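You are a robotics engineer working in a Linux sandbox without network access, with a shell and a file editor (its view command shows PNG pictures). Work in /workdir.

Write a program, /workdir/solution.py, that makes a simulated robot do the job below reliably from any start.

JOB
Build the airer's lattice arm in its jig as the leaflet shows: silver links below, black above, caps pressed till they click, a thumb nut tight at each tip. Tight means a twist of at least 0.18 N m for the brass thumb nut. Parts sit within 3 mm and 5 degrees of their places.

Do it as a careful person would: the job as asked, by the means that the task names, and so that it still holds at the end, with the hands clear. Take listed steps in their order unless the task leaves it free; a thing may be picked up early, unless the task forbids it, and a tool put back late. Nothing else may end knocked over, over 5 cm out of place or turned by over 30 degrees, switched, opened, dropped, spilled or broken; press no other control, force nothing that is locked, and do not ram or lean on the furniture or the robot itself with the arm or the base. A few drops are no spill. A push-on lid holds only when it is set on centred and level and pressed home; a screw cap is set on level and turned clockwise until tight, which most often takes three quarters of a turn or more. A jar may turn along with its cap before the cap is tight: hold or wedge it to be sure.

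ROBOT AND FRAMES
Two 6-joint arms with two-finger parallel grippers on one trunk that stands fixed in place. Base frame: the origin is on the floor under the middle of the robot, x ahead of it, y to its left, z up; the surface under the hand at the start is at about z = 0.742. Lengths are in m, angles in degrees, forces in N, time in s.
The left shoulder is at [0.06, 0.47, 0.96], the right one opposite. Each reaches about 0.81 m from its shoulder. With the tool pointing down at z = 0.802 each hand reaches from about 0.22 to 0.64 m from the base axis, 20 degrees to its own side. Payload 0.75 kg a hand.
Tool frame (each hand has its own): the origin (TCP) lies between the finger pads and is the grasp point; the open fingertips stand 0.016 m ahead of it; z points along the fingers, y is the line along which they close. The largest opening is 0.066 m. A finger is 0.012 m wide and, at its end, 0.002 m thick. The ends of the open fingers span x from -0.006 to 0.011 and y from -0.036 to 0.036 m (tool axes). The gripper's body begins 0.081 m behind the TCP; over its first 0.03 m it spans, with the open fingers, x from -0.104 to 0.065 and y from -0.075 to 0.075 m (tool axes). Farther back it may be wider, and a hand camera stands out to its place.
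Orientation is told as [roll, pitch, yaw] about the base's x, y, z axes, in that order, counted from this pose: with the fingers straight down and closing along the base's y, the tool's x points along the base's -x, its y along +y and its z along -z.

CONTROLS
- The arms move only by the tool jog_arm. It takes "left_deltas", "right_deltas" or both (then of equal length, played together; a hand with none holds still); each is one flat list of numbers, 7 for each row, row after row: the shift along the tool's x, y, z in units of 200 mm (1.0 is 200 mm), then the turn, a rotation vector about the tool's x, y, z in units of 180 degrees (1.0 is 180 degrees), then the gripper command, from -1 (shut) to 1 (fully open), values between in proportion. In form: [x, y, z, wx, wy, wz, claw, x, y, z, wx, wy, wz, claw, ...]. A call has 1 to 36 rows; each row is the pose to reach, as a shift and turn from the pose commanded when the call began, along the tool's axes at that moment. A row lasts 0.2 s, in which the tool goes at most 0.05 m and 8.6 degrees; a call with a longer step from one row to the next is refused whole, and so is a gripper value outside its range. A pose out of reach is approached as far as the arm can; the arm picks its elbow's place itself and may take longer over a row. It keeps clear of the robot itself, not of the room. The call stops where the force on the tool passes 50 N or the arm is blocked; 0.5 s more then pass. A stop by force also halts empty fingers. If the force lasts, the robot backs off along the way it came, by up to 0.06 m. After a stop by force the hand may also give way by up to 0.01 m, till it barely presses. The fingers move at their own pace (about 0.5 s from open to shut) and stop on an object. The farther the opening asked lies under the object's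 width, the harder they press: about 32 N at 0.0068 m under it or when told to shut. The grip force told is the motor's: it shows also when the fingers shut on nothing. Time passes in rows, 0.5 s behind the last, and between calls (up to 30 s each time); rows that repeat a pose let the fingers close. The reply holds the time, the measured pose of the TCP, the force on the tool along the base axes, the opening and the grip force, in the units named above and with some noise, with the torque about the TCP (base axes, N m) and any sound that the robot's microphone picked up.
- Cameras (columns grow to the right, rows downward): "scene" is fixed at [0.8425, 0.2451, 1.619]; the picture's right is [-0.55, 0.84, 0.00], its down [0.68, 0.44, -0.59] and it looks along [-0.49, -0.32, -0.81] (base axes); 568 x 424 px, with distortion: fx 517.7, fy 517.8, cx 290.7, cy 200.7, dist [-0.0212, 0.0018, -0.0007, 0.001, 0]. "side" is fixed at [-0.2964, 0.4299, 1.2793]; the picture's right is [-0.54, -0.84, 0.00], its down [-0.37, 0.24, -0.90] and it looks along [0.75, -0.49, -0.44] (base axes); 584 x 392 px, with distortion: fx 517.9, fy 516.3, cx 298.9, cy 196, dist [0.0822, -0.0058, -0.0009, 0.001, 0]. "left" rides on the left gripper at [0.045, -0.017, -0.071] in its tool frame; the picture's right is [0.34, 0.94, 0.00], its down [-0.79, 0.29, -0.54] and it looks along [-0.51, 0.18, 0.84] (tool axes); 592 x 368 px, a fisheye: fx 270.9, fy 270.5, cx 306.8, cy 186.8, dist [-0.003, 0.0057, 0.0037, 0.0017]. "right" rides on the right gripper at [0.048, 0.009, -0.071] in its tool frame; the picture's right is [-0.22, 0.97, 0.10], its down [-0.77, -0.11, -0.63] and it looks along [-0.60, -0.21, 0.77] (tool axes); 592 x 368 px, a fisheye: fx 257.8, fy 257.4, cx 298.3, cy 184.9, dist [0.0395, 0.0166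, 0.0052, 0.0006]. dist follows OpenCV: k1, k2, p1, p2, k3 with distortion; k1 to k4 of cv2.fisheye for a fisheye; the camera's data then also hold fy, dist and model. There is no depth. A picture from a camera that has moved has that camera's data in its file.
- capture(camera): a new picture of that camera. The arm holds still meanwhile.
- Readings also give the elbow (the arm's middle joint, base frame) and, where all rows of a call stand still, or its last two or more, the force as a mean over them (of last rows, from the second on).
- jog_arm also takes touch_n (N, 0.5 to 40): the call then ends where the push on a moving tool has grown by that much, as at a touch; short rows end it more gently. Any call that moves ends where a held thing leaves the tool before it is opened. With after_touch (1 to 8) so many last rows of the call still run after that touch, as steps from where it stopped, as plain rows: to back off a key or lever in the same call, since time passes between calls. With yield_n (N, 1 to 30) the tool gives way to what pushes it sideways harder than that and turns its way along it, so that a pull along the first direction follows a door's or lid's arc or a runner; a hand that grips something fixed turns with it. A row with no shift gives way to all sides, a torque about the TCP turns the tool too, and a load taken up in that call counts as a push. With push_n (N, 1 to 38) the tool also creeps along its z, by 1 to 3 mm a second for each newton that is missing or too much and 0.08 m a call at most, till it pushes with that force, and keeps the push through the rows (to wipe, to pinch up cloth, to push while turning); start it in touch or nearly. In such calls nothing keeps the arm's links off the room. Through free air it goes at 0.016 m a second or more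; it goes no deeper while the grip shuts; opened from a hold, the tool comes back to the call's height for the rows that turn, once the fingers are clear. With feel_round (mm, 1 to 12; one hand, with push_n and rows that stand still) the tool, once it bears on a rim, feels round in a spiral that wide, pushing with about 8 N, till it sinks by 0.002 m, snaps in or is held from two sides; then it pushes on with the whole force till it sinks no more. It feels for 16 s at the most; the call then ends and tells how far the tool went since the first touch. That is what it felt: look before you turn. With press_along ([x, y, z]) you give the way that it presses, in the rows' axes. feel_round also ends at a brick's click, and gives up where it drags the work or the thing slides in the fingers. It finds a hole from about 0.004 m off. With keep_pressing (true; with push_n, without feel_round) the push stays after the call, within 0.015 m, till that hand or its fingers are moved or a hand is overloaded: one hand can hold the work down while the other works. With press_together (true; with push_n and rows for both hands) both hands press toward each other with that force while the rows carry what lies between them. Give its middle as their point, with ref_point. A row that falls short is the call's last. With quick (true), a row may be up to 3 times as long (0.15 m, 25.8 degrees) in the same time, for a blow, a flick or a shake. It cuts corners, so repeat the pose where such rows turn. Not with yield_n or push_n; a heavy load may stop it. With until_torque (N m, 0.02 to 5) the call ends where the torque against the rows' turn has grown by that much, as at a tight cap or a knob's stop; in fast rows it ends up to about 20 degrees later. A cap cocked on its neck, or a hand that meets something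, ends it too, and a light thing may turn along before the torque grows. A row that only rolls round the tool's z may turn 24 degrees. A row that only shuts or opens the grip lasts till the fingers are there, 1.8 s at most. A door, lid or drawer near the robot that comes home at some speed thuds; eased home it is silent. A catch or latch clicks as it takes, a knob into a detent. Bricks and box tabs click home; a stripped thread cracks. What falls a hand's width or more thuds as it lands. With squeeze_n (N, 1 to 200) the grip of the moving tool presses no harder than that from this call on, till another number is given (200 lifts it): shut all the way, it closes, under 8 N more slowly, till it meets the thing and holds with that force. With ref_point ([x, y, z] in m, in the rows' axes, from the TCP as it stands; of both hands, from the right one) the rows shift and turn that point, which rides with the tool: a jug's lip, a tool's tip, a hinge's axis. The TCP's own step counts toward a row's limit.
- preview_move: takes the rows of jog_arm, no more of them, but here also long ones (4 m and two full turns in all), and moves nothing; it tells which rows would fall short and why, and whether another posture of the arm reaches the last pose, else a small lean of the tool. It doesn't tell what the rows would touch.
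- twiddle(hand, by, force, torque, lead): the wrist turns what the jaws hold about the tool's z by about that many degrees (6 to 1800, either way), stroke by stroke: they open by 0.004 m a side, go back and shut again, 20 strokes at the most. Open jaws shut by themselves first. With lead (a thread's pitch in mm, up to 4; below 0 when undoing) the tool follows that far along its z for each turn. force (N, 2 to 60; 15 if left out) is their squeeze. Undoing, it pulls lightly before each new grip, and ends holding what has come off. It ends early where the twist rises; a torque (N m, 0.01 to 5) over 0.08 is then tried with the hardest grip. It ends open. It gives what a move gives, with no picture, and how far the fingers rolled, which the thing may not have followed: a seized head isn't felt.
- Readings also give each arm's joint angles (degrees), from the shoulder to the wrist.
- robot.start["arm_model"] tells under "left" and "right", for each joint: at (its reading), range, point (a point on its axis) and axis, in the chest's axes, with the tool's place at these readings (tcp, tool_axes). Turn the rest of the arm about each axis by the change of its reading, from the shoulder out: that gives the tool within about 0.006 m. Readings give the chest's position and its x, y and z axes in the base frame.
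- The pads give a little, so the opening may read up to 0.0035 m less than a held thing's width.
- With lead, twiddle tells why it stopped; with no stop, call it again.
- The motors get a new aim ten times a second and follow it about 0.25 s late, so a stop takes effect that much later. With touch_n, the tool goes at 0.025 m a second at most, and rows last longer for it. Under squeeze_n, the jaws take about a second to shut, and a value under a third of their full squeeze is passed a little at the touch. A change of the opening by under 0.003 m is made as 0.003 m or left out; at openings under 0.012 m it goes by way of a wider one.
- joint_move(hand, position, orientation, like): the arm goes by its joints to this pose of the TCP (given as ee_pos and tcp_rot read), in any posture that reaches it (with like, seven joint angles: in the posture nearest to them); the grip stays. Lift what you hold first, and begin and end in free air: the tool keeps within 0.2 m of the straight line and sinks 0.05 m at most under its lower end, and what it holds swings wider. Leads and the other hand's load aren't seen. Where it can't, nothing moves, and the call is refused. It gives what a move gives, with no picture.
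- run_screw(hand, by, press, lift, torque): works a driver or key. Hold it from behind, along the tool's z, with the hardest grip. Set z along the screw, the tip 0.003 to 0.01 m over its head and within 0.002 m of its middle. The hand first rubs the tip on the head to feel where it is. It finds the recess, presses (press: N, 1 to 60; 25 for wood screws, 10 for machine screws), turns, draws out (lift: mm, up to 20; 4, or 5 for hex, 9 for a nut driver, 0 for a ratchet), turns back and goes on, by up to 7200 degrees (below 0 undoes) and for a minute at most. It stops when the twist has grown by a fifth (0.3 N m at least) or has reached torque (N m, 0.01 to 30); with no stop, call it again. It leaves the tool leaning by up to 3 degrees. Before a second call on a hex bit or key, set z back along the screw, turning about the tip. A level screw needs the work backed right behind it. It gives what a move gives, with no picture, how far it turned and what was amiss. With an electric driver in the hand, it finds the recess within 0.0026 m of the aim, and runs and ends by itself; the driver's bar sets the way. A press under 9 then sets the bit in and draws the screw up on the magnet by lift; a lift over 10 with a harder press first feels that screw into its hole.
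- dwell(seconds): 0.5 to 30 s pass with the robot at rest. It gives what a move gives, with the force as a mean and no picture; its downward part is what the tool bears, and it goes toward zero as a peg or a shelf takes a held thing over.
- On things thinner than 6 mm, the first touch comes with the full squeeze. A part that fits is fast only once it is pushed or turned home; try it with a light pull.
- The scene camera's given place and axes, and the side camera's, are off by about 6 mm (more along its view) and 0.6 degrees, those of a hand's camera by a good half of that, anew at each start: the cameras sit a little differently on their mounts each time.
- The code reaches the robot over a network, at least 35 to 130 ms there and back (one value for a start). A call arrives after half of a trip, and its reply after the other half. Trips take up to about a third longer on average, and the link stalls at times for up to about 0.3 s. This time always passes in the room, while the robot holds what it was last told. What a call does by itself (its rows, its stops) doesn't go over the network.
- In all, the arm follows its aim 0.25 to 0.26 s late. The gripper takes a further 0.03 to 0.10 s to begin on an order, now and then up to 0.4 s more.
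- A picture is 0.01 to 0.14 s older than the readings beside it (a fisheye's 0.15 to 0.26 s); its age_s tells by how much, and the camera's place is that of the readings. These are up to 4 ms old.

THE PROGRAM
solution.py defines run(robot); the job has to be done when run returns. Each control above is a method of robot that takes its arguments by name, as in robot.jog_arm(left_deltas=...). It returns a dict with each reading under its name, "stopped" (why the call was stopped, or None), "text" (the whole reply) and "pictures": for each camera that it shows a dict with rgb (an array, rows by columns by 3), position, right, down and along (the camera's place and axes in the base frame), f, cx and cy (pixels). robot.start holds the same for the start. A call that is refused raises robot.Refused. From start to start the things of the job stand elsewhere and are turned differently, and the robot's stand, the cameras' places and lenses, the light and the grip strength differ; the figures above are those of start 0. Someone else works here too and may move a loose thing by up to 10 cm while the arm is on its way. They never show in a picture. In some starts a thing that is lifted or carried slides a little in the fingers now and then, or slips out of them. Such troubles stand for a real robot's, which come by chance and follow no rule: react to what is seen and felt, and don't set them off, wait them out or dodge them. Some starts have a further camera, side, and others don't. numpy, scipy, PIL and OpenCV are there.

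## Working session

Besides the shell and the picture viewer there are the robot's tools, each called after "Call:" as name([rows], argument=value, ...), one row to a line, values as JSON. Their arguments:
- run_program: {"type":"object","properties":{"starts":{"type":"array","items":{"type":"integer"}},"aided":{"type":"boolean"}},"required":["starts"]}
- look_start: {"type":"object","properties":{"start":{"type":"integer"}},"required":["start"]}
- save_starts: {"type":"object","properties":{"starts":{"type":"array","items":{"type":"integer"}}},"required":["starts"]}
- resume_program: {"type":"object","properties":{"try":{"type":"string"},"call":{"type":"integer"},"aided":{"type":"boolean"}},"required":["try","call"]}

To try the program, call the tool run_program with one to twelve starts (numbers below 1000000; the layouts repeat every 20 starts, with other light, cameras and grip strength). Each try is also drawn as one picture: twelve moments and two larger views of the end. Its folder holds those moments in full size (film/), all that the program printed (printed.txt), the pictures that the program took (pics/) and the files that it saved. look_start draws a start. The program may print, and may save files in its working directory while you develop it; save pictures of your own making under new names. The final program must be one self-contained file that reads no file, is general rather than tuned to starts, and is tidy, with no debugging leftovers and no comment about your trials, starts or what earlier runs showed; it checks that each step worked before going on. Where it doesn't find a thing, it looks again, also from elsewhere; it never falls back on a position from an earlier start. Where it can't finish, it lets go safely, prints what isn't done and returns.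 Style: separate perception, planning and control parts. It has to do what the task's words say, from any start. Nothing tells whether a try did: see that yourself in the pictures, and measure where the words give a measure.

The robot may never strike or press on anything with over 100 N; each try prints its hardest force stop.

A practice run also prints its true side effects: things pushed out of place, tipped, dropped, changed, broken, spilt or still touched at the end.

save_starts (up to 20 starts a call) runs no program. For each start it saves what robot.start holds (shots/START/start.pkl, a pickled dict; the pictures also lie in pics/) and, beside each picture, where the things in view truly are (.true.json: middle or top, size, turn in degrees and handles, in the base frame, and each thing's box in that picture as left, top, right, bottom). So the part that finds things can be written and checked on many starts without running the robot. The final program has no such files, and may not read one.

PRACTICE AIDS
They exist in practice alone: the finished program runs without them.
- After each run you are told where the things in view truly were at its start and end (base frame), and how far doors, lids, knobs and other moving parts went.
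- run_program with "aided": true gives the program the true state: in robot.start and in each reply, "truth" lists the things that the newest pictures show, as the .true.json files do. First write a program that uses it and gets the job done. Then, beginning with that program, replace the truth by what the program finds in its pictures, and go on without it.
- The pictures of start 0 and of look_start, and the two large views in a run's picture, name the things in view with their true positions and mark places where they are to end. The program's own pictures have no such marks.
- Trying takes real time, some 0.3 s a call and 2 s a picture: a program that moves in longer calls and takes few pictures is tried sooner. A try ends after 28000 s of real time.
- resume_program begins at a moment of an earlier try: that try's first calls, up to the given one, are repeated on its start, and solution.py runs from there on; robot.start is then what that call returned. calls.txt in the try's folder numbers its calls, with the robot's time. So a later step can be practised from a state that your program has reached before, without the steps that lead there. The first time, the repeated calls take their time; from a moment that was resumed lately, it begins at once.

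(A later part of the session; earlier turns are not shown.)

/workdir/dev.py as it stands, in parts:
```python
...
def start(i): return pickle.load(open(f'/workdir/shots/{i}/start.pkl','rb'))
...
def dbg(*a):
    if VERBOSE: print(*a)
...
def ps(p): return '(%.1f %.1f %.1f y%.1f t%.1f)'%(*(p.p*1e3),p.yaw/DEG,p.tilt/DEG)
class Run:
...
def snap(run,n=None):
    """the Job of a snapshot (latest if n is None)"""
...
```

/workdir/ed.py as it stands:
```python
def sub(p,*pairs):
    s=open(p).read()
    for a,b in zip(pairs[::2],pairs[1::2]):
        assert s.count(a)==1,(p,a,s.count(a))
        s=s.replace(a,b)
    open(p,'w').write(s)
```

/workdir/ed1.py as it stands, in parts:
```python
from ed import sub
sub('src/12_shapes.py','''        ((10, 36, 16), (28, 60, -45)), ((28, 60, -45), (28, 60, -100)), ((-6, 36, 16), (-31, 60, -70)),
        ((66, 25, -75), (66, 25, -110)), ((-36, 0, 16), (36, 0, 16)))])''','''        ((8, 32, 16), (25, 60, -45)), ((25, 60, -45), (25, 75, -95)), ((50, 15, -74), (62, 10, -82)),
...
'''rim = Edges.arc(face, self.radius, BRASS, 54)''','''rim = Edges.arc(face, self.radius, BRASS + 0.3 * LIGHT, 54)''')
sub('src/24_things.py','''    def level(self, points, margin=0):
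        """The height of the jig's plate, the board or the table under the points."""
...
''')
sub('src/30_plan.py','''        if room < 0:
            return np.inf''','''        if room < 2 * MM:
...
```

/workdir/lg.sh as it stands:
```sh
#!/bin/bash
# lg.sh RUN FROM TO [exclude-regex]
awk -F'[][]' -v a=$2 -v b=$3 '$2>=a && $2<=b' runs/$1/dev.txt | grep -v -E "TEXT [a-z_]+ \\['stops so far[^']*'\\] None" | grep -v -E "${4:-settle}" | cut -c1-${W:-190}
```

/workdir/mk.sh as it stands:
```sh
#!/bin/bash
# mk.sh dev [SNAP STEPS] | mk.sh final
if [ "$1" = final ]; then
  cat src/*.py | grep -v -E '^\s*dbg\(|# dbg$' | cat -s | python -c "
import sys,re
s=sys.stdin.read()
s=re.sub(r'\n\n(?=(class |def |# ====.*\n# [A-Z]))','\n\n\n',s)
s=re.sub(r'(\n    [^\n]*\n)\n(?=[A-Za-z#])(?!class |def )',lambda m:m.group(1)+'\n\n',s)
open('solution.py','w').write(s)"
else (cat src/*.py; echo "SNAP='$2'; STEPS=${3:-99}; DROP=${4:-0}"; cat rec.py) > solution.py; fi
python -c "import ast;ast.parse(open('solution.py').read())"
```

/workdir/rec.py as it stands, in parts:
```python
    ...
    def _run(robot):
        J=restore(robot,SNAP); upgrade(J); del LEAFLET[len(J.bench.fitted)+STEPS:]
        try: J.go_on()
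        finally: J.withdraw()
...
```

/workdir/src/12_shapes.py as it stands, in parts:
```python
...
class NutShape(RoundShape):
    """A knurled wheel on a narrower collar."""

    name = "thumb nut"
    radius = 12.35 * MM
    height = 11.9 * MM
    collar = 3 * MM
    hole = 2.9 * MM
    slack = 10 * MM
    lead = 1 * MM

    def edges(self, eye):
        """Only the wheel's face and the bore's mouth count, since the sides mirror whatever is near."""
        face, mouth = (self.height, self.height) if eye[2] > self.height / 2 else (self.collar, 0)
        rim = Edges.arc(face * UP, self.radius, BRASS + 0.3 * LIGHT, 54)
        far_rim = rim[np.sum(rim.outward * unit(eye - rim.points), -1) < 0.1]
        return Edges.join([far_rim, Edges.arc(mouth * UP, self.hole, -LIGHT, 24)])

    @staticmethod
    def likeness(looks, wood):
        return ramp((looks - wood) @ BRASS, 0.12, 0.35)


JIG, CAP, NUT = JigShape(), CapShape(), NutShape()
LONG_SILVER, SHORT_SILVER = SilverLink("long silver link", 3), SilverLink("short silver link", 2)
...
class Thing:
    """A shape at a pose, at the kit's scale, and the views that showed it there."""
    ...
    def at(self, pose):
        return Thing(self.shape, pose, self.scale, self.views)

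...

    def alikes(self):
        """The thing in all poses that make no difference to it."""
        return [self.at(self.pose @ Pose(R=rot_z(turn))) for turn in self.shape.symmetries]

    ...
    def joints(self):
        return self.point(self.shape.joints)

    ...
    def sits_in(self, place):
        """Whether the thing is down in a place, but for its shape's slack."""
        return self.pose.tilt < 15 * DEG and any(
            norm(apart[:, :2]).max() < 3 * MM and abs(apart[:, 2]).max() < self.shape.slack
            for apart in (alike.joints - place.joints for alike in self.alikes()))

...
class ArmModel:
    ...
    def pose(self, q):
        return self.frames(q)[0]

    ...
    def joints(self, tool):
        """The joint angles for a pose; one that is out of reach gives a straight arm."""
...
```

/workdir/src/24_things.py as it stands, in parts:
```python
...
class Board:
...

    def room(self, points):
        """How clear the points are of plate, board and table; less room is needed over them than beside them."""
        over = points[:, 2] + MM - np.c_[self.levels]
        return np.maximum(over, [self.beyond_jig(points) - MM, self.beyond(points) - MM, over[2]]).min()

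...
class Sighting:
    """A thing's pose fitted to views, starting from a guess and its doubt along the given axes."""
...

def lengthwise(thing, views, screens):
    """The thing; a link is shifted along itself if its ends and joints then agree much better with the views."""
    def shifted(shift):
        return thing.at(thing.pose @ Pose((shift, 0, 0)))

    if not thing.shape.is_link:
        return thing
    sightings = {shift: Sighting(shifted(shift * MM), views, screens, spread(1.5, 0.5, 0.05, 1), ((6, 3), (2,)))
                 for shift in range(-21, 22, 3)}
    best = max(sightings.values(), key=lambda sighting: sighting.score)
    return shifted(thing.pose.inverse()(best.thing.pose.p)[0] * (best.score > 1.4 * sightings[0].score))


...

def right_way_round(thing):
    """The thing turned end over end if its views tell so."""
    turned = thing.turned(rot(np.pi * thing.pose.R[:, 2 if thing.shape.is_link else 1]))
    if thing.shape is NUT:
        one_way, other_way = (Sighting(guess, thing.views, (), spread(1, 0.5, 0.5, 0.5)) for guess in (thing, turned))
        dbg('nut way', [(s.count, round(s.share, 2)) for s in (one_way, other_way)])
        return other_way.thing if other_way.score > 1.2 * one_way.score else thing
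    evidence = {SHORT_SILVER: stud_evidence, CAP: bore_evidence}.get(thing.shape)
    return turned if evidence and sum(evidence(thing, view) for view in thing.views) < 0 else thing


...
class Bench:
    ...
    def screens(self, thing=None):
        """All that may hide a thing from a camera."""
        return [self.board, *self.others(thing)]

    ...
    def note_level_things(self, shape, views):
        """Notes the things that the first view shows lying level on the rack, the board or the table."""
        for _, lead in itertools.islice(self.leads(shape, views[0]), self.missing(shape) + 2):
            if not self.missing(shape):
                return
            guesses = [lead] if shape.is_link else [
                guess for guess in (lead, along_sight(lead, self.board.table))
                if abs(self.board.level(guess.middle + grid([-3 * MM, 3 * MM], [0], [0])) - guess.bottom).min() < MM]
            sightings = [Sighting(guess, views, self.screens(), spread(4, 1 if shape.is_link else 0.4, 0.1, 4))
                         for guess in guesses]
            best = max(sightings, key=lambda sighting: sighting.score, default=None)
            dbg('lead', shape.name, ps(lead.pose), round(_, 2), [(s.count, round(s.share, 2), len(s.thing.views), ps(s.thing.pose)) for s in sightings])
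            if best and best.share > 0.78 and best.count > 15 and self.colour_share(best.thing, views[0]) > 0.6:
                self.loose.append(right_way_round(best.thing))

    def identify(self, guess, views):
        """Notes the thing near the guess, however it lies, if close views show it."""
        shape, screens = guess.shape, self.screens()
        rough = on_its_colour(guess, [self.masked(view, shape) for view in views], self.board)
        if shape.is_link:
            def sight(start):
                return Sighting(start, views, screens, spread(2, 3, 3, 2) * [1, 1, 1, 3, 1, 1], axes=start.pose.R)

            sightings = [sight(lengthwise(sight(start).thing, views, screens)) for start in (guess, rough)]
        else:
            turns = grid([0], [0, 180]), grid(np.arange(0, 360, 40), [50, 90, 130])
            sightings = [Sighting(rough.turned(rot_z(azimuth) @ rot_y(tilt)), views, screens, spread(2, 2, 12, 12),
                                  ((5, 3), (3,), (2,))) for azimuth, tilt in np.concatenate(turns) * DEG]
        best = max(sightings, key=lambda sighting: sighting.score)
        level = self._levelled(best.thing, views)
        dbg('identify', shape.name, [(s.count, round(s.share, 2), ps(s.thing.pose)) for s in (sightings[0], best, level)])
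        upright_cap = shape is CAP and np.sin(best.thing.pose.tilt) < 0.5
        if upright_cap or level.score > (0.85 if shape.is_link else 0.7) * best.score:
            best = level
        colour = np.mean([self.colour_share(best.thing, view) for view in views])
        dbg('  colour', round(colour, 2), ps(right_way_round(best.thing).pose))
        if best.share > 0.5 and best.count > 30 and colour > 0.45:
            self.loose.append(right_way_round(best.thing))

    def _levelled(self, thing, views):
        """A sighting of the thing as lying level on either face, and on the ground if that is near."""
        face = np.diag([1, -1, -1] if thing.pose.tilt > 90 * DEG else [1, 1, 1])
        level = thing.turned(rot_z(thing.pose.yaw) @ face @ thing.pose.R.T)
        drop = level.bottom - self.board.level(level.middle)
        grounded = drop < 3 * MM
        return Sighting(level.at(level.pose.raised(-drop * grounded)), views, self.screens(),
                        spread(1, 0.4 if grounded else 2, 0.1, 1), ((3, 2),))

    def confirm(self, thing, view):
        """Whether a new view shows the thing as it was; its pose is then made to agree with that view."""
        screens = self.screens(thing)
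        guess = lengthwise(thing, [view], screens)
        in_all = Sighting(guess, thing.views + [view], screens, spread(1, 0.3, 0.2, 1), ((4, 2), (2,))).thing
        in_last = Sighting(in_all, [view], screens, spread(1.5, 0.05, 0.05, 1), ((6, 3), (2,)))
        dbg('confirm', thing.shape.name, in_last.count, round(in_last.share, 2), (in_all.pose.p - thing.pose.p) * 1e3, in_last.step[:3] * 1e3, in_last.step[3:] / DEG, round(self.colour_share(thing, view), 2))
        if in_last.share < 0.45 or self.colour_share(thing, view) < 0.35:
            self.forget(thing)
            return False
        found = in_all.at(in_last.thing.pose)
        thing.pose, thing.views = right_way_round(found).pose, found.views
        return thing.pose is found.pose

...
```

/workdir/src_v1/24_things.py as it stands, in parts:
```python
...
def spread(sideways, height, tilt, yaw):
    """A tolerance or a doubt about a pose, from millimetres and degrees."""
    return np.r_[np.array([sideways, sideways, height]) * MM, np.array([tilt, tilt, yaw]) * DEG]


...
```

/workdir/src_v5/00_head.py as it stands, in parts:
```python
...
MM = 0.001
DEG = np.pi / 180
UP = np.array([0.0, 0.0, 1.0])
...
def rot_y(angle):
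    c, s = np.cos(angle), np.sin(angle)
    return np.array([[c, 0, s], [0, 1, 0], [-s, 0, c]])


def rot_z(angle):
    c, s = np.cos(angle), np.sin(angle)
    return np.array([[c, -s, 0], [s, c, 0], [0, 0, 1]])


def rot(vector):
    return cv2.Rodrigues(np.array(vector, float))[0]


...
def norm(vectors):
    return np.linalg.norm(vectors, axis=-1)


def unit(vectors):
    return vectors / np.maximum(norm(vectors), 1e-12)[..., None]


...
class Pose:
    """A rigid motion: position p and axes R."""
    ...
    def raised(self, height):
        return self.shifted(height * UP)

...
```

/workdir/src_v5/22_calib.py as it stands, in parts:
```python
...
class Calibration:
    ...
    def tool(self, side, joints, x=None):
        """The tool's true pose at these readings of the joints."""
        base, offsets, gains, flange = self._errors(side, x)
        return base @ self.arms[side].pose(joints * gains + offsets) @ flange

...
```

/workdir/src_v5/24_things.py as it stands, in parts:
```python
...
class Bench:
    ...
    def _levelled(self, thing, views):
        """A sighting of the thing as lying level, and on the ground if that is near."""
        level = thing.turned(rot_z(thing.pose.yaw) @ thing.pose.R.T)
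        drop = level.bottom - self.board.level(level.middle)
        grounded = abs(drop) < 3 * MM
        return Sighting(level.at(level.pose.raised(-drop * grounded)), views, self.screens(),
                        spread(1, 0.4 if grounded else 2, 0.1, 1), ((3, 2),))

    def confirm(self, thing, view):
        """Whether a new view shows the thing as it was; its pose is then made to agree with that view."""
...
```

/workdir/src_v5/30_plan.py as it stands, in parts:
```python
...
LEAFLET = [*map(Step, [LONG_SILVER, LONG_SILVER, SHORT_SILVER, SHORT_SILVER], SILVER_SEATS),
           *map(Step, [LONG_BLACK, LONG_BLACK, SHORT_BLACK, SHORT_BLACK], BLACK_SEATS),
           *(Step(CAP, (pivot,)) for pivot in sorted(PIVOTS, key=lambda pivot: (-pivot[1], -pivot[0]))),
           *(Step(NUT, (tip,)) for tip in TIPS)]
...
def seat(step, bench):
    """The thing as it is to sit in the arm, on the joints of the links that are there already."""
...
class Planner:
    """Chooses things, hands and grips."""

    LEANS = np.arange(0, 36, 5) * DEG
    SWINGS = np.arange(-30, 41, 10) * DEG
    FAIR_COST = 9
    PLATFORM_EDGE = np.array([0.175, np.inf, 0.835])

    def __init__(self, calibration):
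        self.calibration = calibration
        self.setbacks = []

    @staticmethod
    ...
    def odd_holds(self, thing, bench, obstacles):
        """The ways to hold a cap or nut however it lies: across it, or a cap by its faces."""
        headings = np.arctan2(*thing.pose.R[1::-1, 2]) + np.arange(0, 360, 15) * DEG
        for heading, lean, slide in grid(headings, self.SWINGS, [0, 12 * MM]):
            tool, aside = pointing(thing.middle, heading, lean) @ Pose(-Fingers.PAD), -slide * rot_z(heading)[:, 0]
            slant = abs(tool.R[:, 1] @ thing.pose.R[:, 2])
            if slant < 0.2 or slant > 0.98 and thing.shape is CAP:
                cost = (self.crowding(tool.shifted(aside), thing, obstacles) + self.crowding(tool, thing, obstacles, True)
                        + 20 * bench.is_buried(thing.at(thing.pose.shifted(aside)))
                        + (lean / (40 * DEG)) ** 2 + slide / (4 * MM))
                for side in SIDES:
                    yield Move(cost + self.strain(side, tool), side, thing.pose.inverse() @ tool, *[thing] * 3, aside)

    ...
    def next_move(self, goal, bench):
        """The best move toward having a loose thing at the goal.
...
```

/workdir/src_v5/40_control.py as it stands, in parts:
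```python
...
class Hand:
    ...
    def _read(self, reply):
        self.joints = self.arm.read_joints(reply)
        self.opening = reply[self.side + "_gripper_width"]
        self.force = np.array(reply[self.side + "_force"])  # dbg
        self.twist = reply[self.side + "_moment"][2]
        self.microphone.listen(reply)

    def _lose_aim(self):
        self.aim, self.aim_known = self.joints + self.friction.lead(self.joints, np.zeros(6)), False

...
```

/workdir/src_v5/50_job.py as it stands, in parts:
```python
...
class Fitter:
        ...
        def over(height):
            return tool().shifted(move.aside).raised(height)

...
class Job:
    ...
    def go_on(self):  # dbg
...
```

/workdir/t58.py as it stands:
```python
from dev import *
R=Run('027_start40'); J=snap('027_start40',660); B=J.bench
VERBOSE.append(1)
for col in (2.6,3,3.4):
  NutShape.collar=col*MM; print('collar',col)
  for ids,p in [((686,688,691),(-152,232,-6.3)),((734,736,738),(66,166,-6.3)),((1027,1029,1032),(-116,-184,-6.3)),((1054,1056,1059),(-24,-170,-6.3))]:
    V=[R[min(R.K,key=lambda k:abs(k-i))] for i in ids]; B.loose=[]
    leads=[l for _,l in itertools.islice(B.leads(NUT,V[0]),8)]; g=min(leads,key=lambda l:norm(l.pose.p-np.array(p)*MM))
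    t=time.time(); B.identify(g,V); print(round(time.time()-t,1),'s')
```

View /workdir/v/a.png

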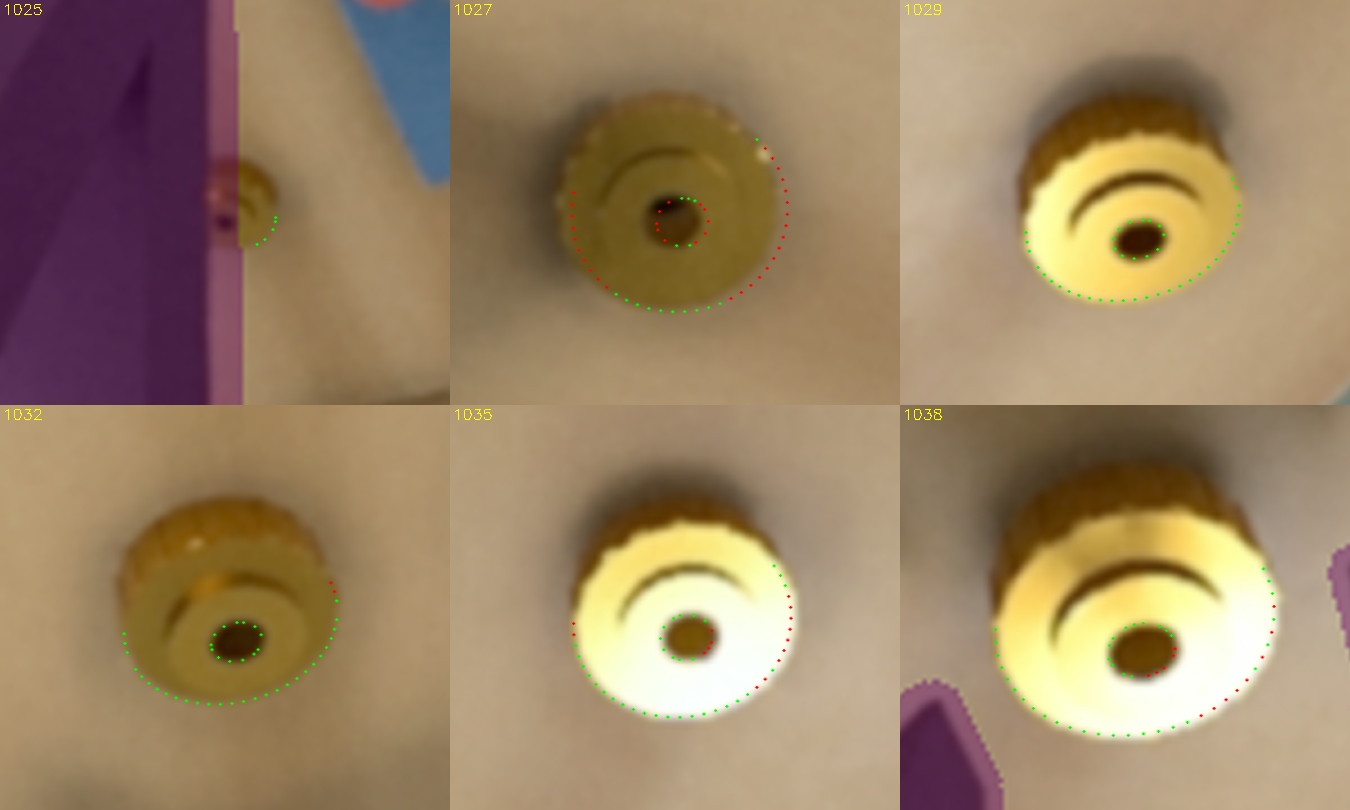

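```bash
cd /workdir && python - <<'E'
from ed import sub
sub('src/12_shapes.py','collar = 3 * MM','collar = 2.8 * MM',
'''    def alikes(self):''','''    def end_for_end(self):
        """A link turned round, or a cap or nut turned over."""
        return self.turned(rot(np.pi * self.pose.R[:, 2 if self.shape.is_link else 1]))

    def alikes(self):''')
sub('src/24_things.py','''def right_way_round(thing):
    """The thing turned end over end if its views tell so."""
    turned = thing.turned(rot(np.pi * thing.pose.R[:, 2 if thing.shape.is_link else 1]))
    if thing.shape is NUT:
        one_way, other_way = (Sighting(guess, thing.views, (), spread(1, 0.5, 0.5, 0.5)) for guess in (thing, turned))
        dbg('nut way', [(s.count, round(s.share, 2)) for s in (one_way, other_way)])
        return other_way.thing if other_way.score > 1.2 * one_way.score else thing
    evidence = {SHORT_SILVER: stud_evidence, CAP: bore_evidence}.get(thing.shape)
    return turned if evidence and sum(evidence(thing, view) for view in thing.views) < 0 else thing
''','''def collar_evidence(nut, view):
    """Negative if the nut's rim and bore would agree clearly better with the view were it turned over."""
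    as_it_is, turned = (Sighting(guess, [view], (), spread(2, 0.5, 0.5, 0.5)) for guess in (nut, nut.end_for_end()))
    dbg('nut way', [(s.count, round(s.share, 2)) for s in (as_it_is, turned)])
    return 1.2 * as_it_is.score - turned.score


def right_way_round(thing):
    """The thing turned end for end if its views tell so."""
    evidence = {SHORT_SILVER: stud_evidence, CAP: bore_evidence, NUT: collar_evidence}.get(thing.shape)
    return thing.end_for_end() if evidence and sum(evidence(thing, view) for view in thing.views) < 0 else thing
''',
'''        face = np.diag([1, -1, -1] if thing.pose.tilt > 90 * DEG else [1, 1, 1])
        level = thing.turned(rot_z(thing.pose.yaw) @ face @ thing.pose.R.T)
        drop = level.bottom - self.board.level(level.middle)
        grounded = drop < 3 * MM
        return Sighting(level.at(level.pose.raised(-drop * grounded)), views, self.screens(),
                        spread(1, 0.4 if grounded else 2, 0.1, 1), ((3, 2),))
''','''        level = thing.turned(rot_z(thing.pose.yaw) @ thing.pose.R.T)
        drop = level.bottom - self.board.level(level.middle)
        grounded = drop < 3 * MM
        level = level.at(level.pose.raised(-drop * grounded))
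        return best_of(Sighting(guess, views, self.screens(), spread(1, 0.4 if grounded else 2, 0.1, 1), ((3, 2),))
                       for guess in [level, level.end_for_end()][:1 + (thing.shape is NUT)])
''',
'''"""A sighting of the thing as lying level on either face, and on the ground if that is near."""''','''"""A sighting of the thing as lying level, and on the ground if that is near."""''',
'''def lengthwise(thing''','''def best_of(sightings):
    return max(sightings, key=lambda sighting: sighting.score, default=None)


def lengthwise(thing''',
'''max(sightings.values(), key=lambda sighting: sighting.score)''','''best_of(sightings.values())''',
'''            best = max(sightings, key=lambda sighting: sighting.score, default=None)''','''            best = best_of(sightings)''',
'''        best = max(sightings, key=lambda sighting: sighting.score)''','''        best = best_of(sightings)''')
sub('src/30_plan.py','SWINGS = np.arange(-30, 41, 10) * DEG','SWINGS = np.r_[-35, -30:51:10] * DEG')
E
sed -i 's/for col in (2.6,3,3.4)/for col in (2.8,)/' t58.py; python t58.py
cat > t60.py <<'E'
from dev import *
# false flips of upright nuts in logged runs: all views that show a known loose nut
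from multiprocessing import Pool
def one(run):
    R=Run(run); out=[]
    J=snap(run,min(int(f.split('snap')[1][:-4]) for f in glob.glob(f'/workdir/runs/{run}/snap*.pkl')))
    for t in J.bench.loose:
        if t.shape is NUT: out.append(('survey',ps(t.pose),[round(collar_evidence(t,v)) for v in t.views],'| flipped',[round(collar_evidence(t.end_for_end(),v)) for v in t.views]))
    import re
    for l in open(f'/workdir/runs/{run}/dev.txt'):
        m=re.match(r'\[(\d+)\] confirm thumb',l)
        if m:
            v=R[int(m[1])]; t=min((t for t in v.things if t.shape is NUT),key=lambda t:norm(t.middle-v.tool.p))
            out.append(('  confirm',m[1],ps(t.pose),round(collar_evidence(t,v)),round(collar_evidence(t.end_for_end(),v))))
    return run,out
for run,out in Pool(4).map(one,sorted(os.path.basename(r) for r in glob.glob('/workdir/runs/023_*'))):
    print(run); [print('  ',*o) for o in out]
E
python t60.py
```

```text
collar 2.8
identify thumb nut [(94, 0.73, '(-151.8 231.0 -8.8 y-2.0 t2.5)'), (126, 0.99, '(-151.5 231.3 5.8 y-178.0 t178.7)'), (125, 0.98, '(-151.6 231.2 5.9 y2.0 t180.0)')]
nut way [(48, 1.0), (36, 0.72)]
nut way [(40, 1.0), (30, 0.73)]
nut way [(40, 1.0), (29, 0.71)]
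  colour 1.0 (-151.6 231.2 5.9 y2.0 t180.0)
nut way [(48, 1.0), (36, 0.72)]
nut way [(40, 1.0), (30, 0.73)]
nut way [(40, 1.0), (29, 0.71)]
1.0 s
identify thumb nut [(102, 0.78, '(64.1 166.2 -1.8 y3.9 t2.8)'), (132, 0.99, '(64.4 166.5 12.8 y96.5 t178.4)'), (127, 0.98, '(64.3 166.4 12.7 y-83.5 t180.0)')]
nut way [(49, 1.0), (37, 0.74)]
nut way [(37, 1.0), (26, 0.7)]
nut way [(43, 1.0), (33, 0.73)]
  colour 0.99 (64.3 166.4 12.7 y-83.5 t180.0)
nut way [(49, 1.0), (37, 0.74)]
nut way [(37, 1.0), (26, 0.7)]
nut way [(43, 1.0), (33, 0.73)]
1.0 s
identify thumb nut [(101, 0.74, '(-118.6 -185.2 -9.1 y0.5 t8.4)'), (103, 0.76, '(-117.9 -186.1 5.3 y179.8 t175.5)'), (99, 0.73, '(-118.3 -185.3 5.4 y-0.2 t180.0)')]
nut way [(51, 0.98), (39, 0.74)]
nut way [(42, 1.0), (29, 0.66)]
nut way [(42, 0.98), (32, 0.71)]
  colour 1.0 (-118.3 -185.3 5.4 y-0.2 t180.0)
nut way [(51, 0.98), (39, 0.74)]
nut way [(42, 1.0), (29, 0.66)]
nut way [(42, 0.98), (32, 0.71)]
1.0 s
identify thumb nut [(112, 0.94, '(-26.6 -169.7 1.3 y0.0 t2.8)'), (113, 0.95, '(-26.7 -169.7 1.3 y-0.8 t2.6)'), (106, 0.91, '(-26.7 -170.0 1.3 y-0.8 t0.0)')]
nut way [(48, 0.94), (30, 0.6)]
nut way [(42, 0.98), (22, 0.52)]
nut way [(37, 0.97), (25, 0.68)]
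  colour 0.98 (-26.7 -170.0 1.3 y-0.8 t0.0)
nut way [(48, 0.94), (30, 0.6)]
nut way [(42, 0.98), (22, 0.52)]
nut way [(37, 0.97), (25, 0.68)]
1.1 s
023_start11
   survey (-101.8 -179.7 -6.5 y-0.0 t0.0) [18, 15, 6] | flipped [-13, -7, 6]
   survey (-164.6 200.4 -10.0 y-6.6 t48.2) [31, -4, 30] | flipped [-20, 7, -22]
     confirm 833 (-164.6 200.4 -10.0 y-6.6 t48.2) 23 -10
     confirm 837 (-164.7 199.4 -9.6 y-5.8 t48.1) 1 13
     confirm 867 (-96.5 112.6 -6.0 y-54.0 t0.0) 42 -29
     confirm 870 (-96.3 112.6 -5.9 y-54.0 t0.0) 50 -38
     confirm 1033 (-101.8 -179.7 -6.5 y45.0 t0.0) 37 -25
     confirm 1037 (-101.9 -181.3 -6.9 y45.0 t0.0) 49 -39
023_start12
   survey (-110.2 171.5 -6.9 y0.0 t0.0) [15, 1, 15] | flipped [-6, 1, -9]
   survey (-130.1 -214.6 -6.9 y-0.0 t0.0) [15, 18] | flipped [-11, -11]
     confirm 853 (-110.2 171.5 -6.9 y-60.0 t0.0) 37 -24
     confirm 858 (-109.7 173.0 -7.4 y-60.0 t0.0) 48 -37
     confirm 884 (-25.4 178.9 5.2 y-166.5 t26.7) 57 -38
     confirm 888 (-25.6 179.1 5.2 y-166.1 t26.7) 28 -17
     confirm 922 (-130.1 -214.6 -6.9 y45.0 t0.0) 47 -34
     confirm 928 (-130.4 -216.5 -7.3 y45.0 t0.0) 37 -28
     confirm 965 (-119.7 -4.2 -6.4 y-69.8 t0.0) 37 -24
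     confirm 969 (-119.6 -3.3 -6.6 y-69.8 t0.0) 33 -23
     confirm 1124 (0.5 186.3 23.6 y-15.0 t0.0) 46 -35
     confirm 1127 (-25.4 179.0 1.7 y153.9 t4.3) 19 -12
     confirm 1161 (0.5 186.3 23.6 y-15.0 t0.0) 36 -27
     confirm 1180 (0.5 186.3 23.6 y-15.0 t0.0) 26 -21
     confirm 1196 (0.5 186.3 23.6 y-15.0 t0.0) 47 -35
     confirm 1206 (0.5 186.3 23.6 y-15.0 t0.0) 43 -32
     confirm 1225 (0.5 186.3 23.6 y-15.0 t0.0) 23 -18
     confirm 1242 (0.5 186.3 23.6 y-15.0 t0.0) 34 -24
     confirm 1248 (0.5 186.3 23.6 y-15.0 t0.0) 18 -13
     confirm 1279 (0.5 186.3 23.6 y-15.0 t0.0) 47 -37
     confirm 1289 (0.5 186.3 23.6 y-15.0 t0.0) 12 -10
     confirm 1320 (0.5 186.3 23.6 y-15.0 t0.0) 41 -32
     confirm 1327 (-26.2 179.6 1.1 y156.7 t0.0) 22 -16
     confirm 1345 (0.5 186.3 23.6 y-15.0 t0.0) 44 -35
     confirm 1355 (0.5 186.3 23.6 y-15.0 t0.0) 18 -13
     confirm 1387 (0.5 186.3 23.6 y-15.0 t0.0) 43 -33
     confirm 1399 (0.5 186.3 23.6 y-15.0 t0.0) 17 -12
     confirm 1430 (0.5 186.3 23.6 y-15.0 t0.0) 41 -31
     confirm 1438 (0.5 186.3 23.6 y-15.0 t0.0) 16 -13
     confirm 1470 (0.5 186.3 23.6 y-15.0 t0.0) 34 -25
     confirm 1489 (0.5 186.3 23.6 y-15.0 t0.0) 28 -21
023_start13
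   survey (-100.6 184.1 -7.1 y-0.0 t0.0) [13, 6, 17] | flipped [-5, 6, -11]
   survey (-117.1 -181.7 -6.5 y-0.0 t0.0) [17, 18, 2] | flipped [-11, -9, 0]
     confirm 855 (-100.6 184.1 -7.1 y-45.0 t0.0) 40 -29
     confirm 859 (-100.9 184.9 -7.6 y-45.0 t0.0) 39 -29
     confirm 1023 (-117.1 -181.7 -6.5 y45.0 t0.0) 40 -26
     confirm 1027 (-117.5 -183.5 -7.2 y45.0 t0.0) 49 -38
023_start14
   survey (-130.0 146.5 -6.1 y0.0 t0.0) [11, 17] | flipped [-1, -11]
   survey (-137.5 -204.6 -6.2 y-0.0 t0.0) [17, 15] | flipped [-11, -7]
     confirm 940 (-130.0 146.5 -6.1 y-45.0 t0.0) 36 -25
     confirm 943 (-130.7 147.3 -6.5 y-45.0 t0.0) 33 -24
     confirm 1120 (-137.5 -204.6 -6.2 y45.0 t0.0) 44 -32
     confirm 1124 (-138.5 -207.5 -6.4 y45.0 t0.0) 32 -24
023_start15
   survey (-131.6 223.0 -6.8 y0.0 t0.0) [13, 19] | flipped [-5, -13]
   survey (-107.2 -187.0 -7.5 y-0.0 t0.0) [18, 5, 13] | flipped [-12, 1, -3]
     confirm 980 (-131.6 223.0 -6.8 y-45.0 t0.0) 0 0
     confirm 994 (-135.2 165.0 -7.1 y-44.5 t0.0) 49 -36
     confirm 998 (-135.2 165.1 -7.0 y-44.5 t0.1) 39 -29
     confirm 1156 (-107.2 -187.0 -7.5 y45.0 t0.0) 47 -35
     confirm 1160 (-107.2 -187.9 -7.9 y45.0 t0.0) 47 -36
023_start17
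   survey (-100.2 189.1 -7.3 y-0.0 t0.0) [12, 5, 17] | flipped [-3, 7, -11]
   survey (-125.1 -214.4 -6.9 y-0.0 t0.0) [12, 20] | flipped [-8, -12]
     confirm 809 (-100.2 189.1 -7.3 y-45.0 t0.0) 45 -31
     confirm 813 (-100.6 190.0 -7.8 y-45.0 t0.0) 49 -39
     confirm 987 (-125.1 -214.4 -6.9 y45.0 t0.0) 44 -30
     confirm 990 (-125.1 -217.2 -7.1 y45.0 t0.0) 27 -20
023_start18
   survey (-121.5 162.8 -6.1 y-0.0 t0.0) [9, 15] | flipped [1, -9]
   survey (-159.9 -225.0 -6.0 y0.0 t0.0) [5, 11] | flipped [-2, -3]
     confirm 820 (-121.5 162.8 -6.1 y-45.0 t0.0) 44 -30
     confirm 823 (-121.6 163.0 -6.2 y-45.0 t0.0) 48 -37
     confirm 995 (-159.9 -225.0 -6.0 y45.0 t0.0) 41 -28
     confirm 1000 (-159.6 -228.9 -6.1 y45.0 t0.0) 41 -31
023_start19
   survey (-137.6 184.0 -6.7 y-0.0 t0.0) [13, 14] | flipped [-3, -8]
   survey (-120.3 -196.7 -7.4 y-0.0 t0.0) [17, 12, 13] | flipped [-10, -4, -5]
     confirm 809 (-137.6 184.0 -6.7 y-60.0 t0.0) 43 -30
     confirm 814 (-137.0 185.5 -7.2 y-60.0 t0.0) 33 -24
     confirm 964 (-120.3 -196.7 -7.4 y45.0 t0.0) 40 -27
     confirm 969 (-120.0 -197.8 -8.0 y45.0 t0.0) 43 -34
023_start40
   survey (-159.3 198.1 -6.2 y-0.0 t0.0) [10, -1] | flipped [-3, 1]
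   survey (-138.2 -174.1 -6.5 y-0.0 t0.0) [12, 13] | flipped [-5, -4]
023_start41
   survey (-142.7 220.1 -6.8 y-0.0 t0.0) [11, 7, -1] | flipped [-3, 2, 1]
   survey (-113.4 -176.8 -6.5 y-0.0 t0.0) [16, 13] | flipped [-11, -4]
023_start42
   survey (-154.3 209.0 -6.5 y0.0 t0.0) [11, 16] | flipped [-3, -10]
   survey (-142.7 -164.5 -7.1 y-0.0 t0.0) [17, 16, 18] | flipped [-10, -7, -11]
     confirm 896 (-154.3 209.0 -6.5 y-60.0 t0.0) 36 -23
     confirm 900 (-154.8 209.1 -6.5 y-60.0 t0.0) 51 -39
     confirm 1075 (-142.7 -164.5 -7.1 y45.0 t0.0) 37 -24
     confirm 1078 (-143.1 -164.8 -7.5 y45.0 t0.0) 44 -34
023_start43
   survey (-120.5 137.7 -6.4 y-0.0 t0.0) [5, 2, 16] | flipped [5, 2, -9]
   survey (-113.5 -219.4 -6.7 y-0.0 t0.0) [14, 4, 7] | flipped [-9, 4, 3]
     confirm 823 (-120.5 137.7 -6.4 y-45.0 t0.0) 42 -29
     confirm 826 (-120.5 138.0 -6.6 y-45.0 t0.0) 37 -28
     confirm 972 (-113.5 -219.4 -6.7 y45.0 t0.0) 46 -34
     confirm 976 (-113.8 -222.5 -6.8 y45.0 t0.0) 42 -32
```

```bash
cd /workdir && python - <<'E'
from ed import sub
sub('src/24_things.py','''    def room(self, points):
        """How clear''','''    def grounded(self, thing):
        """The thing set on the ground if it lies level just about there."""
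        drop = thing.bottom - self.level(thing.middle)
        return thing.at(thing.pose.raised(-drop)) if drop < 3 * MM and np.sin(thing.pose.tilt) < 0.03 else thing

    def room(self, points):
        """How clear''',
'''        level = thing.turned(rot_z(thing.pose.yaw) @ thing.pose.R.T)
        drop = level.bottom - self.board.level(level.middle)
        grounded = drop < 3 * MM
        level = level.at(level.pose.raised(-drop * grounded))
        return best_of(Sighting(guess, views, self.screens(), spread(1, 0.4 if grounded else 2, 0.1, 1), ((3, 2),))
''','''        afloat = thing.turned(rot_z(thing.pose.yaw) @ thing.pose.R.T)
        level = self.board.grounded(afloat)
        return best_of(Sighting(guess, views, self.screens(), spread(1, 2 if level is afloat else 0.4, 0.1, 1), ((3, 2),))
''',
'''        in_last = Sighting(in_all, [view], screens''','''        in_last = Sighting(self.board.grounded(in_all), [view], screens''')
sub('src/30_plan.py','''+ (lean / (40 * DEG)) ** 2 + slide / (4 * MM))''','''+ (lean / (40 * DEG) + 0.25) ** 2 + slide / (4 * MM))''')
sub('rec.py','''        try: J.go_on()''','''        for side,h in J.rig.hands.items():
            q=h.joints; h._read(robot.start)
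            if abs(q-h.joints).max()>DEG:
                h._lose_aim(); h.trim=Pose(); print('moved',side)
                if h.arm.pose(h.joints).p[2]<.9 or abs(h.arm.pose(h.joints).p[1])<.33: J.rig.side=side
        try: J.go_on()''')
E
head -3 runs/027_start40/calls.txt; wc -l runs/027_start40/calls.txt; grep -n capture runs/027_start40/calls.txt | awk -F: '$1>1070 && $1<1100' | cut -c1-100; ls runs/027_start40/snap*; cat t56.py
cat > t61.py <<'E'
from dev import *
J=snap('027_start40',660); B=J.bench; P=J.planner
step=[s for s in LEAFLET if s.shape is NUT][0]; goal=seat(step,B)
for xy in [(-151.6,231.2),(-118,-185),(64,166),(-60,10)]:
    B.loose=[t for t in B.loose if t.shape is not NUT]
    t=B.board.grounded(Thing(NUT,Pose(np.r_[xy,0]*MM,rot_y(np.pi)),goal.scale)); B.loose.append(t)
    for k in range(4):
        t0=time.time(); m=P.next_move(goal,B); a,b=m.start.pose@m.grip,m.goal.pose@m.grip
        print(xy,m.side,round(m.cost,1),ps(m.start.pose),'->',ps(m.goal.pose),'tool z',a.R[:,2],b.R[:,2],m.aside,round(time.time()-t0,1),'s', P.calibration.joints(m.side,b)/DEG)
        if m.goal.sits_in(goal): break
        g=m.goal; z=g.pose.R[:,2]; want=UP if z[2]>.7 else unit(z*[1,1,0]); ax=np.cross(z,want); g=g.turned(rot(unit(ax)*np.arcsin(norm(ax)))); t.pose=g.pose.raised(B.board.level(g.middle)-g.bottom)
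E
python t61.py
```

```text
1 0.8 s joint_move
2 5.0 s jog_arm
3 5.8 s joint_move
1640 runs/027_start40/calls.txt
1073:1073 1683.1 s capture
1082:1082 1697.7 s capture
1084:1084 1700.8 s capture
1086:1086 1704.7 s capture
1088:1088 1709.4 s capture
1090:1090 1717.6 s capture
1093:1093 1732.0 s capture
1095:1095 1740.5 s capture
1099:1099 1745.1 s capture
runs/027_start40/snap0.pkl
runs/027_start40/snap166.pkl
runs/027_start40/snap240.pkl
runs/027_start40/snap300.pkl
runs/027_start40/snap371.pkl
runs/027_start40/snap451.pkl
runs/027_start40/snap539.pkl
runs/027_start40/snap656.pkl
runs/027_start40/snap73.pkl
runs/027_start40/snap996.pkl
from dev import *
import time
hl=lambda t:(round(wrap(t.yaw+np.pi)/DEG),round(-np.arcsin(t.R[2,0])/DEG))
def rep(J,t):
    B,P=J.bench,J.planner; O=Obstacles(B.board,B.others(t)); t0=time.time()
    h=(P.holds(t,O) or [NO_MOVE])[0]; m=P.rescue(t,B,O)
    print(t.shape.name,ps(t.pose),'hold',round(h.cost,1),B.is_buried(t),'rescue',round(m.cost,1),m.side,*((hl(m.start.pose@m.grip),hl(m.goal.pose@m.grip),m.aside*1e3,ps(m.goal.pose),'room',round(1e3*O.room((m.start.pose@m.grip)(Fingers.outline(P.opening(t))),m.aside.any()),1)) if m.side else ()),round(time.time()-t0,1),'s')
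J=snap('026_start40',279)
for t in J.bench.loose: rep(J,t)
J=snap('023_start12',850); t=max(J.bench.loose,key=lambda t:t.middle[1])
R=Run('023_start12'); k=[x for x in R.K[884]['things'] if x[0]=='thumb nut' and x[1][1]>0][0]; t.pose=Pose(k[1],k[2]); rep(J,t)
t.pose=Pose((-.0253,.1789,.0013)); rep(J,t)
J=snap('023_start12',1122); rep(J,J.bench.loose[0])
(-151.6, 231.2) left 6.5 (-151.6 231.2 5.6 y180.0 t180.0) -> (-135.7 -20.0 7.9 y-99.9 t100.0) tool z [-0.35  0.35 -0.87] [ 0.77 -0.   -0.64] [-0.  0. -0.] 2.1 s [ -78.78   57.37   65.55   56.93   61.23 -112.5 ]
(-151.6, 231.2) right 7.4 (-135.8 -20.0 6.0 y-90.0 t90.0) -> (-120.3 26.8 -2.1 y97.2 t20.0) tool z [-0.34 -0.   -0.94] [-0.62  0.45 -0.64] [-0. -0. -0.] 0.3 s [  44.61   62.01   57.59   45.13   78.4  -117.34]
(-151.6, 231.2) left 0.2 (-121.9 28.0 -6.3 y-66.0 t0.0) -> (0.3 171.4 21.5 y-45.0 t0.0) tool z [ 0. -0. -1.] [ 0. -0. -1.] [0. 0. 0.] 0.0 s [-39.99  41.79  76.7   -0.8   59.92   2.25]
(-118, -185) right 7.0 (-118.0 -185.0 5.6 y180.0 t180.0) -> (-127.7 64.0 7.9 y-122.9 t100.0) tool z [-0.48  0.13 -0.87] [ 0.77 -0.   -0.64] [-0.  0. -0.] 2.1 s [ 78.89  54.09  74.35 -65.88  55.79 116.7 ]
(-118, -185) left 7.6 (-127.8 64.0 6.0 y-90.0 t90.0) -> (-115.8 27.4 -2.1 y2.1 t20.0) tool z [-0.34 -0.   -0.94] [ 0.73  0.24 -0.64] [-0. -0. -0.] 0.3 s [ -76.3    58.87   63.1    51.17   72.45 -119.74]
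(-118, -185) left 0.3 (-113.9 28.0 -6.3 y-72.0 t0.0) -> (0.3 171.4 21.5 y-45.0 t0.0) tool z [ 0. -0. -1.] [ 0. -0. -1.] [0. 0. 0.] 0.0 s [-39.99  41.79  76.7   -0.8   59.92   2.25]
(64, 166) left 7.3 (64.0 166.0 13.1 y180.0 t180.0) -> (-135.7 -20.0 7.9 y95.7 t100.0) tool z [-0.25 -0.43 -0.87] [ 0.77 -0.   -0.64] [-0. -0. -0.] 2.1 s [ -78.78   57.37   65.55   56.93   61.23 -112.5 ]
(64, 166) right 7.4 (-135.8 -20.0 6.0 y90.0 t90.0) -> (-120.3 26.8 -2.1 y-154.5 t20.0) tool z [-0.34  0.   -0.94] [-0.62  0.45 -0.64] [-0.  0. -0.] 0.3 s [  44.61   62.01   57.59   45.13   78.4  -117.34]
(64, 166) left 0.2 (-121.9 28.0 -6.3 y-66.0 t0.0) -> (0.3 171.4 21.5 y-45.0 t0.0) tool z [ 0. -0. -1.] [ 0. -0. -1.] [0. 0. 0.] 0.0 s [-39.99  41.79  76.7   -0.8   59.92   2.25]
(-60, 10) left 7.5 (-60.0 10.0 13.1 y180.0 t180.0) -> (-135.7 -20.0 7.9 y57.1 t100.0) tool z [ 0.48 -0.13 -0.87] [ 0.77  0.   -0.64] [ 0. -0. -0.] 1.9 s [ -78.78   57.37   65.55   56.93   61.23 -112.5 ]
(-60, 10) right 7.4 (-135.8 -20.0 6.0 y90.0 t90.0) -> (-120.3 26.8 -2.1 y-51.9 t20.0) tool z [-0.34 -0.   -0.94] [-0.62  0.45 -0.64] [-0.  0. -0.] 0.3 s [  44.61   62.01   57.59   45.13   78.4  -117.34]
(-60, 10) left 0.2 (-121.9 28.0 -6.3 y-66.0 t0.0) -> (0.3 171.4 21.5 y-45.0 t0.0) tool z [ 0. -0. -1.] [ 0. -0. -1.] [0. 0. 0.] 0.0 s [-39.99  41.79  76.7   -0.8   59.92   2.25]
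```

```bash
cd /workdir && ./mk.sh dev /workdir/runs/027_start40/snap656.pkl 1 0
```

```text
(no output)
```

Call:
resume_program(try="027_start40", call=1082)

```text
start 40: the program ran to its end; ended at 1993 s after 188 calls; force stops 0; side effects: none; picture: runs/028_start40/film.png
truly, at the start (base frame, m): long silver link middle [0.459, 0.272, 0.773], turned 99.0 degrees; long silver link middle [0.427, 0.278, 0.773], turned 100.0 degrees; short silver link middle [0.371, 0.269, 0.775], turned 57.0 degrees; short silver link middle [0.318, 0.275, 0.775], turned -93.0 degrees; long black link middle [0.49, -0.329, 0.769], turned 99.0 degrees; long black link middle [0.442, -0.324, 0.769], turned 92.0 degrees; short black link middle [0.396, -0.327, 0.769], turned -69.0 degrees; short black link middle [0.346, -0.328, 0.769], turned -104.0 degrees; red pivot cap middle [0.305, 0.079, 0.759], turned -165.0 degrees; red pivot cap middle [0.272, -0.043, 0.748], turned 62.0 degrees; red pivot cap middle [0.309, -0.051, 0.759], turned -50.0 degrees; red pivot cap middle [0.323, -0.123, 0.759], turned -29.0 degrees; red pivot cap middle [0.342, 0.038, 0.759], turned 68.0 degrees; red pivot cap middle [0.366, 0.013, 0.759], turned 56.0 degrees; brass thumb nut middle [0.29, 0.167, 0.759], turned 177.0 degrees; red pivot cap middle [0.344, -0.063, 0.759], turned -175.0 degrees
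truly, at the end (base frame, m): long silver link middle [0.461, -0.083, 0.78], turned 132.0 degrees; long silver link middle [0.456, 0.031, 0.78], turned 132.0 degrees; short silver link middle [0.477, 0.116, 0.781], turned -49.0 degrees; short silver link middle [0.44, -0.17, 0.781], turned 132.0 degrees; long black link middle [0.461, -0.084, 0.78], turned 53.0 degrees; long black link middle [0.456, 0.03, 0.78], turned 52.0 degrees; short black link middle [0.429, 0.115, 0.78], turned -128.0 degrees; short black link middle [0.488, -0.168, 0.78], turned -128.0 degrees; red pivot cap middle [0.502, 0.088, 0.789], turned 156.0 degrees; red pivot cap middle [0.344, -0.052, 0.759], turned -136.0 degrees; red pivot cap middle [0.411, -0.028, 0.789], turned -54.0 degrees; red pivot cap middle [0.415, -0.142, 0.789], turned -46.0 degrees; red pivot cap middle [0.374, 0.058, 0.76], turned -57.0 degrees; red pivot cap middle [0.456, 0.031, 0.789], turned 36.0 degrees; brass thumb nut middle [0.453, 0.144, 0.788], turned -31.0 degrees; red pivot cap middle [0.337, -0.07, 0.759], turned -176.0 degrees
moved left
moved right
3 the thumb nut does not lie as it was seen
```

```bash
cd /workdir; ./lg.sh 028_start40 0 9999 'settle|sink|wind|press' | head -60
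```

```text
[0] SNAP 16
[0] === PLAN thumb nut left 0.2 lean 0 [ 3.5  0.  19.1] True (-159.3 198.1 -6.2 y-60.0 t0.0) (0.3 171.4 21.5 y-45.0 t0.0)
[3] look left True 101 0.93 [ 0.11  0.02 -0.03] [0.02 0.01 0.02]
[3] confirm thumb nut 6 0.12 [-0.03  0.01  0.01] [-1.9  -0.23 -0.  ] [ 0. -0.  0.] 0.05
[3] !!! TROUBLE the thumb nut does not lie as it was seen
[9] look left True 115 0.97 [-0.02  0.12 -0.13] [0.03 0.05 0.02]
[9] follow thumb nut (-136.0 198.0 -6.3 y0.0 t0.0) 0.59
[11] look left True 101 0.94 [-0.16 -0.01 -0.14] [ 0.    0.04 -0.01]
[13] look left True 94 0.99 [-0.54  0.2   0.01] [ 0.03  0.06 -0.06]
[16] look left True 65 0.94 [ 0.13 -0.   -0.04] [ 0.01  0.06 -0.02]
[16] identify thumb nut [(127, 0.99, '(-137.7 197.1 -5.8 y1.7 t1.4)'), (128, 1.0, '(-137.6 197.0 -5.8 y161.4 t1.5)'), (127, 0.98, '(-137.5 197.2 -5.9 y161.4 t0.0)')]
[16] nut way [(49, 1.0), (39, 0.8)]
[16] nut way [(40, 1.0), (29, 0.74)]
[16] nut way [(41, 1.0), (28, 0.72)]
[16]   colour 1.0 (-137.5 197.2 -5.9 y161.4 t0.0)
[16] nut way [(49, 1.0), (39, 0.8)]
[16] nut way [(40, 1.0), (29, 0.74)]
[16] nut way [(41, 1.0), (28, 0.72)]
[16] === PLAN thumb nut left 0.2 lean 0 [ 3.5  0.  19.1] True (-137.5 197.2 -5.9 y-33.6 t0.0) (0.3 171.4 21.5 y-45.0 t0.0)
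[18] look left True 86 0.98 [ 0.16  0.15 -0.1 ] [0.03 0.04 0.03]
[18] confirm thumb nut 47 1.0 [0.   0.12 0.04] [0.15 0.31 0.  ] [ 0. -0.  0.] 1.0
[18] nut way [(49, 1.0), (38, 0.76)]
[18] nut way [(39, 1.0), (28, 0.72)]
[18] nut way [(40, 1.0), (28, 0.72)]
[18] nut way [(47, 1.0), (35, 0.74)]
[21] look left True 41 0.93 [0.22 0.27 0.06] [0.03 0.   0.04]
[21] confirm thumb nut 49 0.96 [-0.07 -0.22  0.44] [0.47 0.14 0.  ] [ 0. -0.  0.] 1.0
[21] nut way [(49, 1.0), (38, 0.78)]
[21] nut way [(40, 1.0), (28, 0.72)]
[21] nut way [(40, 1.0), (27, 0.69)]
[21] nut way [(47, 1.0), (38, 0.81)]
[21] nut way [(51, 0.98), (29, 0.58)]
[24] shut 21.8 24.5 [0.56 0.11 0.51]
[26] look left False 41 0.93 [ 0.  0. -0.] [-0. -0. -0.]
[26] track 33 0.97 [ 0.07 -0.04  0.  ] | slid 32 0.94 [ 0.27  0.02 -0.28] [ 0.    0.35 -0.  ] 
[30] look left True 124 0.99 [-0.69 -0.33  0.01] [-0.01  0.09 -0.01]
[30] track 32 0.94 [-0.02 -0.03  0.  ] | slid 31 0.91 [ 0.14 -0.   -0.24] [ 0.   -0.17  0.  ] 
[44] left 7.5 entry 13.2
[48] look left True 71 1.0 [-0.26  0.16 -0.01] [0.05 0.01 0.07]
[48] NUT (0.6 171.3 28.6 y0.0 t0.2) (0.3 171.4 21.5 y-45.0 t0.0) 51 0.98
[59] look left True 74 1.0 [-0.33  0.08 -0.04] [0.04 0.02 0.08]
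[59] NUT (0.2 171.1 28.0 y0.0 t0.1) (0.3 171.4 21.5 y-45.0 t0.0) 52 1.0
[69] look left True 71 1.0 [-0.47  0.03 -0.16] [0.02 0.04 0.07]
[69] NUT (0.2 171.2 27.3 y0.0 t0.1) (0.3 171.4 21.5 y-45.0 t0.0) 48 0.92
[83] look left True 72 1.0 [-0.48 -0.05 -0.12] [-0.    0.05  0.06]
[83] NUT (0.2 171.4 26.7 y0.0 t0.1) (0.3 171.4 21.5 y-45.0 t0.0) 50 0.94
[94] look left True 70 1.0 [-0.36  0.15 -0.21] [0.04 0.02 0.08]
[94] NUT (0.3 171.1 25.2 y-0.0 t0.2) (0.3 171.4 21.5 y-45.0 t0.0) 49 0.94
[107] look left True 68 1.0 [-0.31  0.18 -0.04] [0.02 0.02 0.04]
[107] NUT (0.6 171.0 24.7 y0.0 t0.2) (0.3 171.4 21.5 y-45.0 t0.0) 53 1.0
[135] look left True 69 1.0 [-0.4   0.4  -0.13] [0.09 0.02 0.09]
[135] NUT (0.4 171.1 24.1 y0.0 t0.2) (0.3 171.4 21.5 y-45.0 t0.0) 51 0.96
[163] look left True 69 1.0 [-0.47  0.39 -0.09] [0.07 0.03 0.08]
[163] NUT (0.4 171.0 23.4 y0.0 t0.2) (0.3 171.4 21.5 y-45.0 t0.0) 43 0.83
[188] cpu 5.983353966
```

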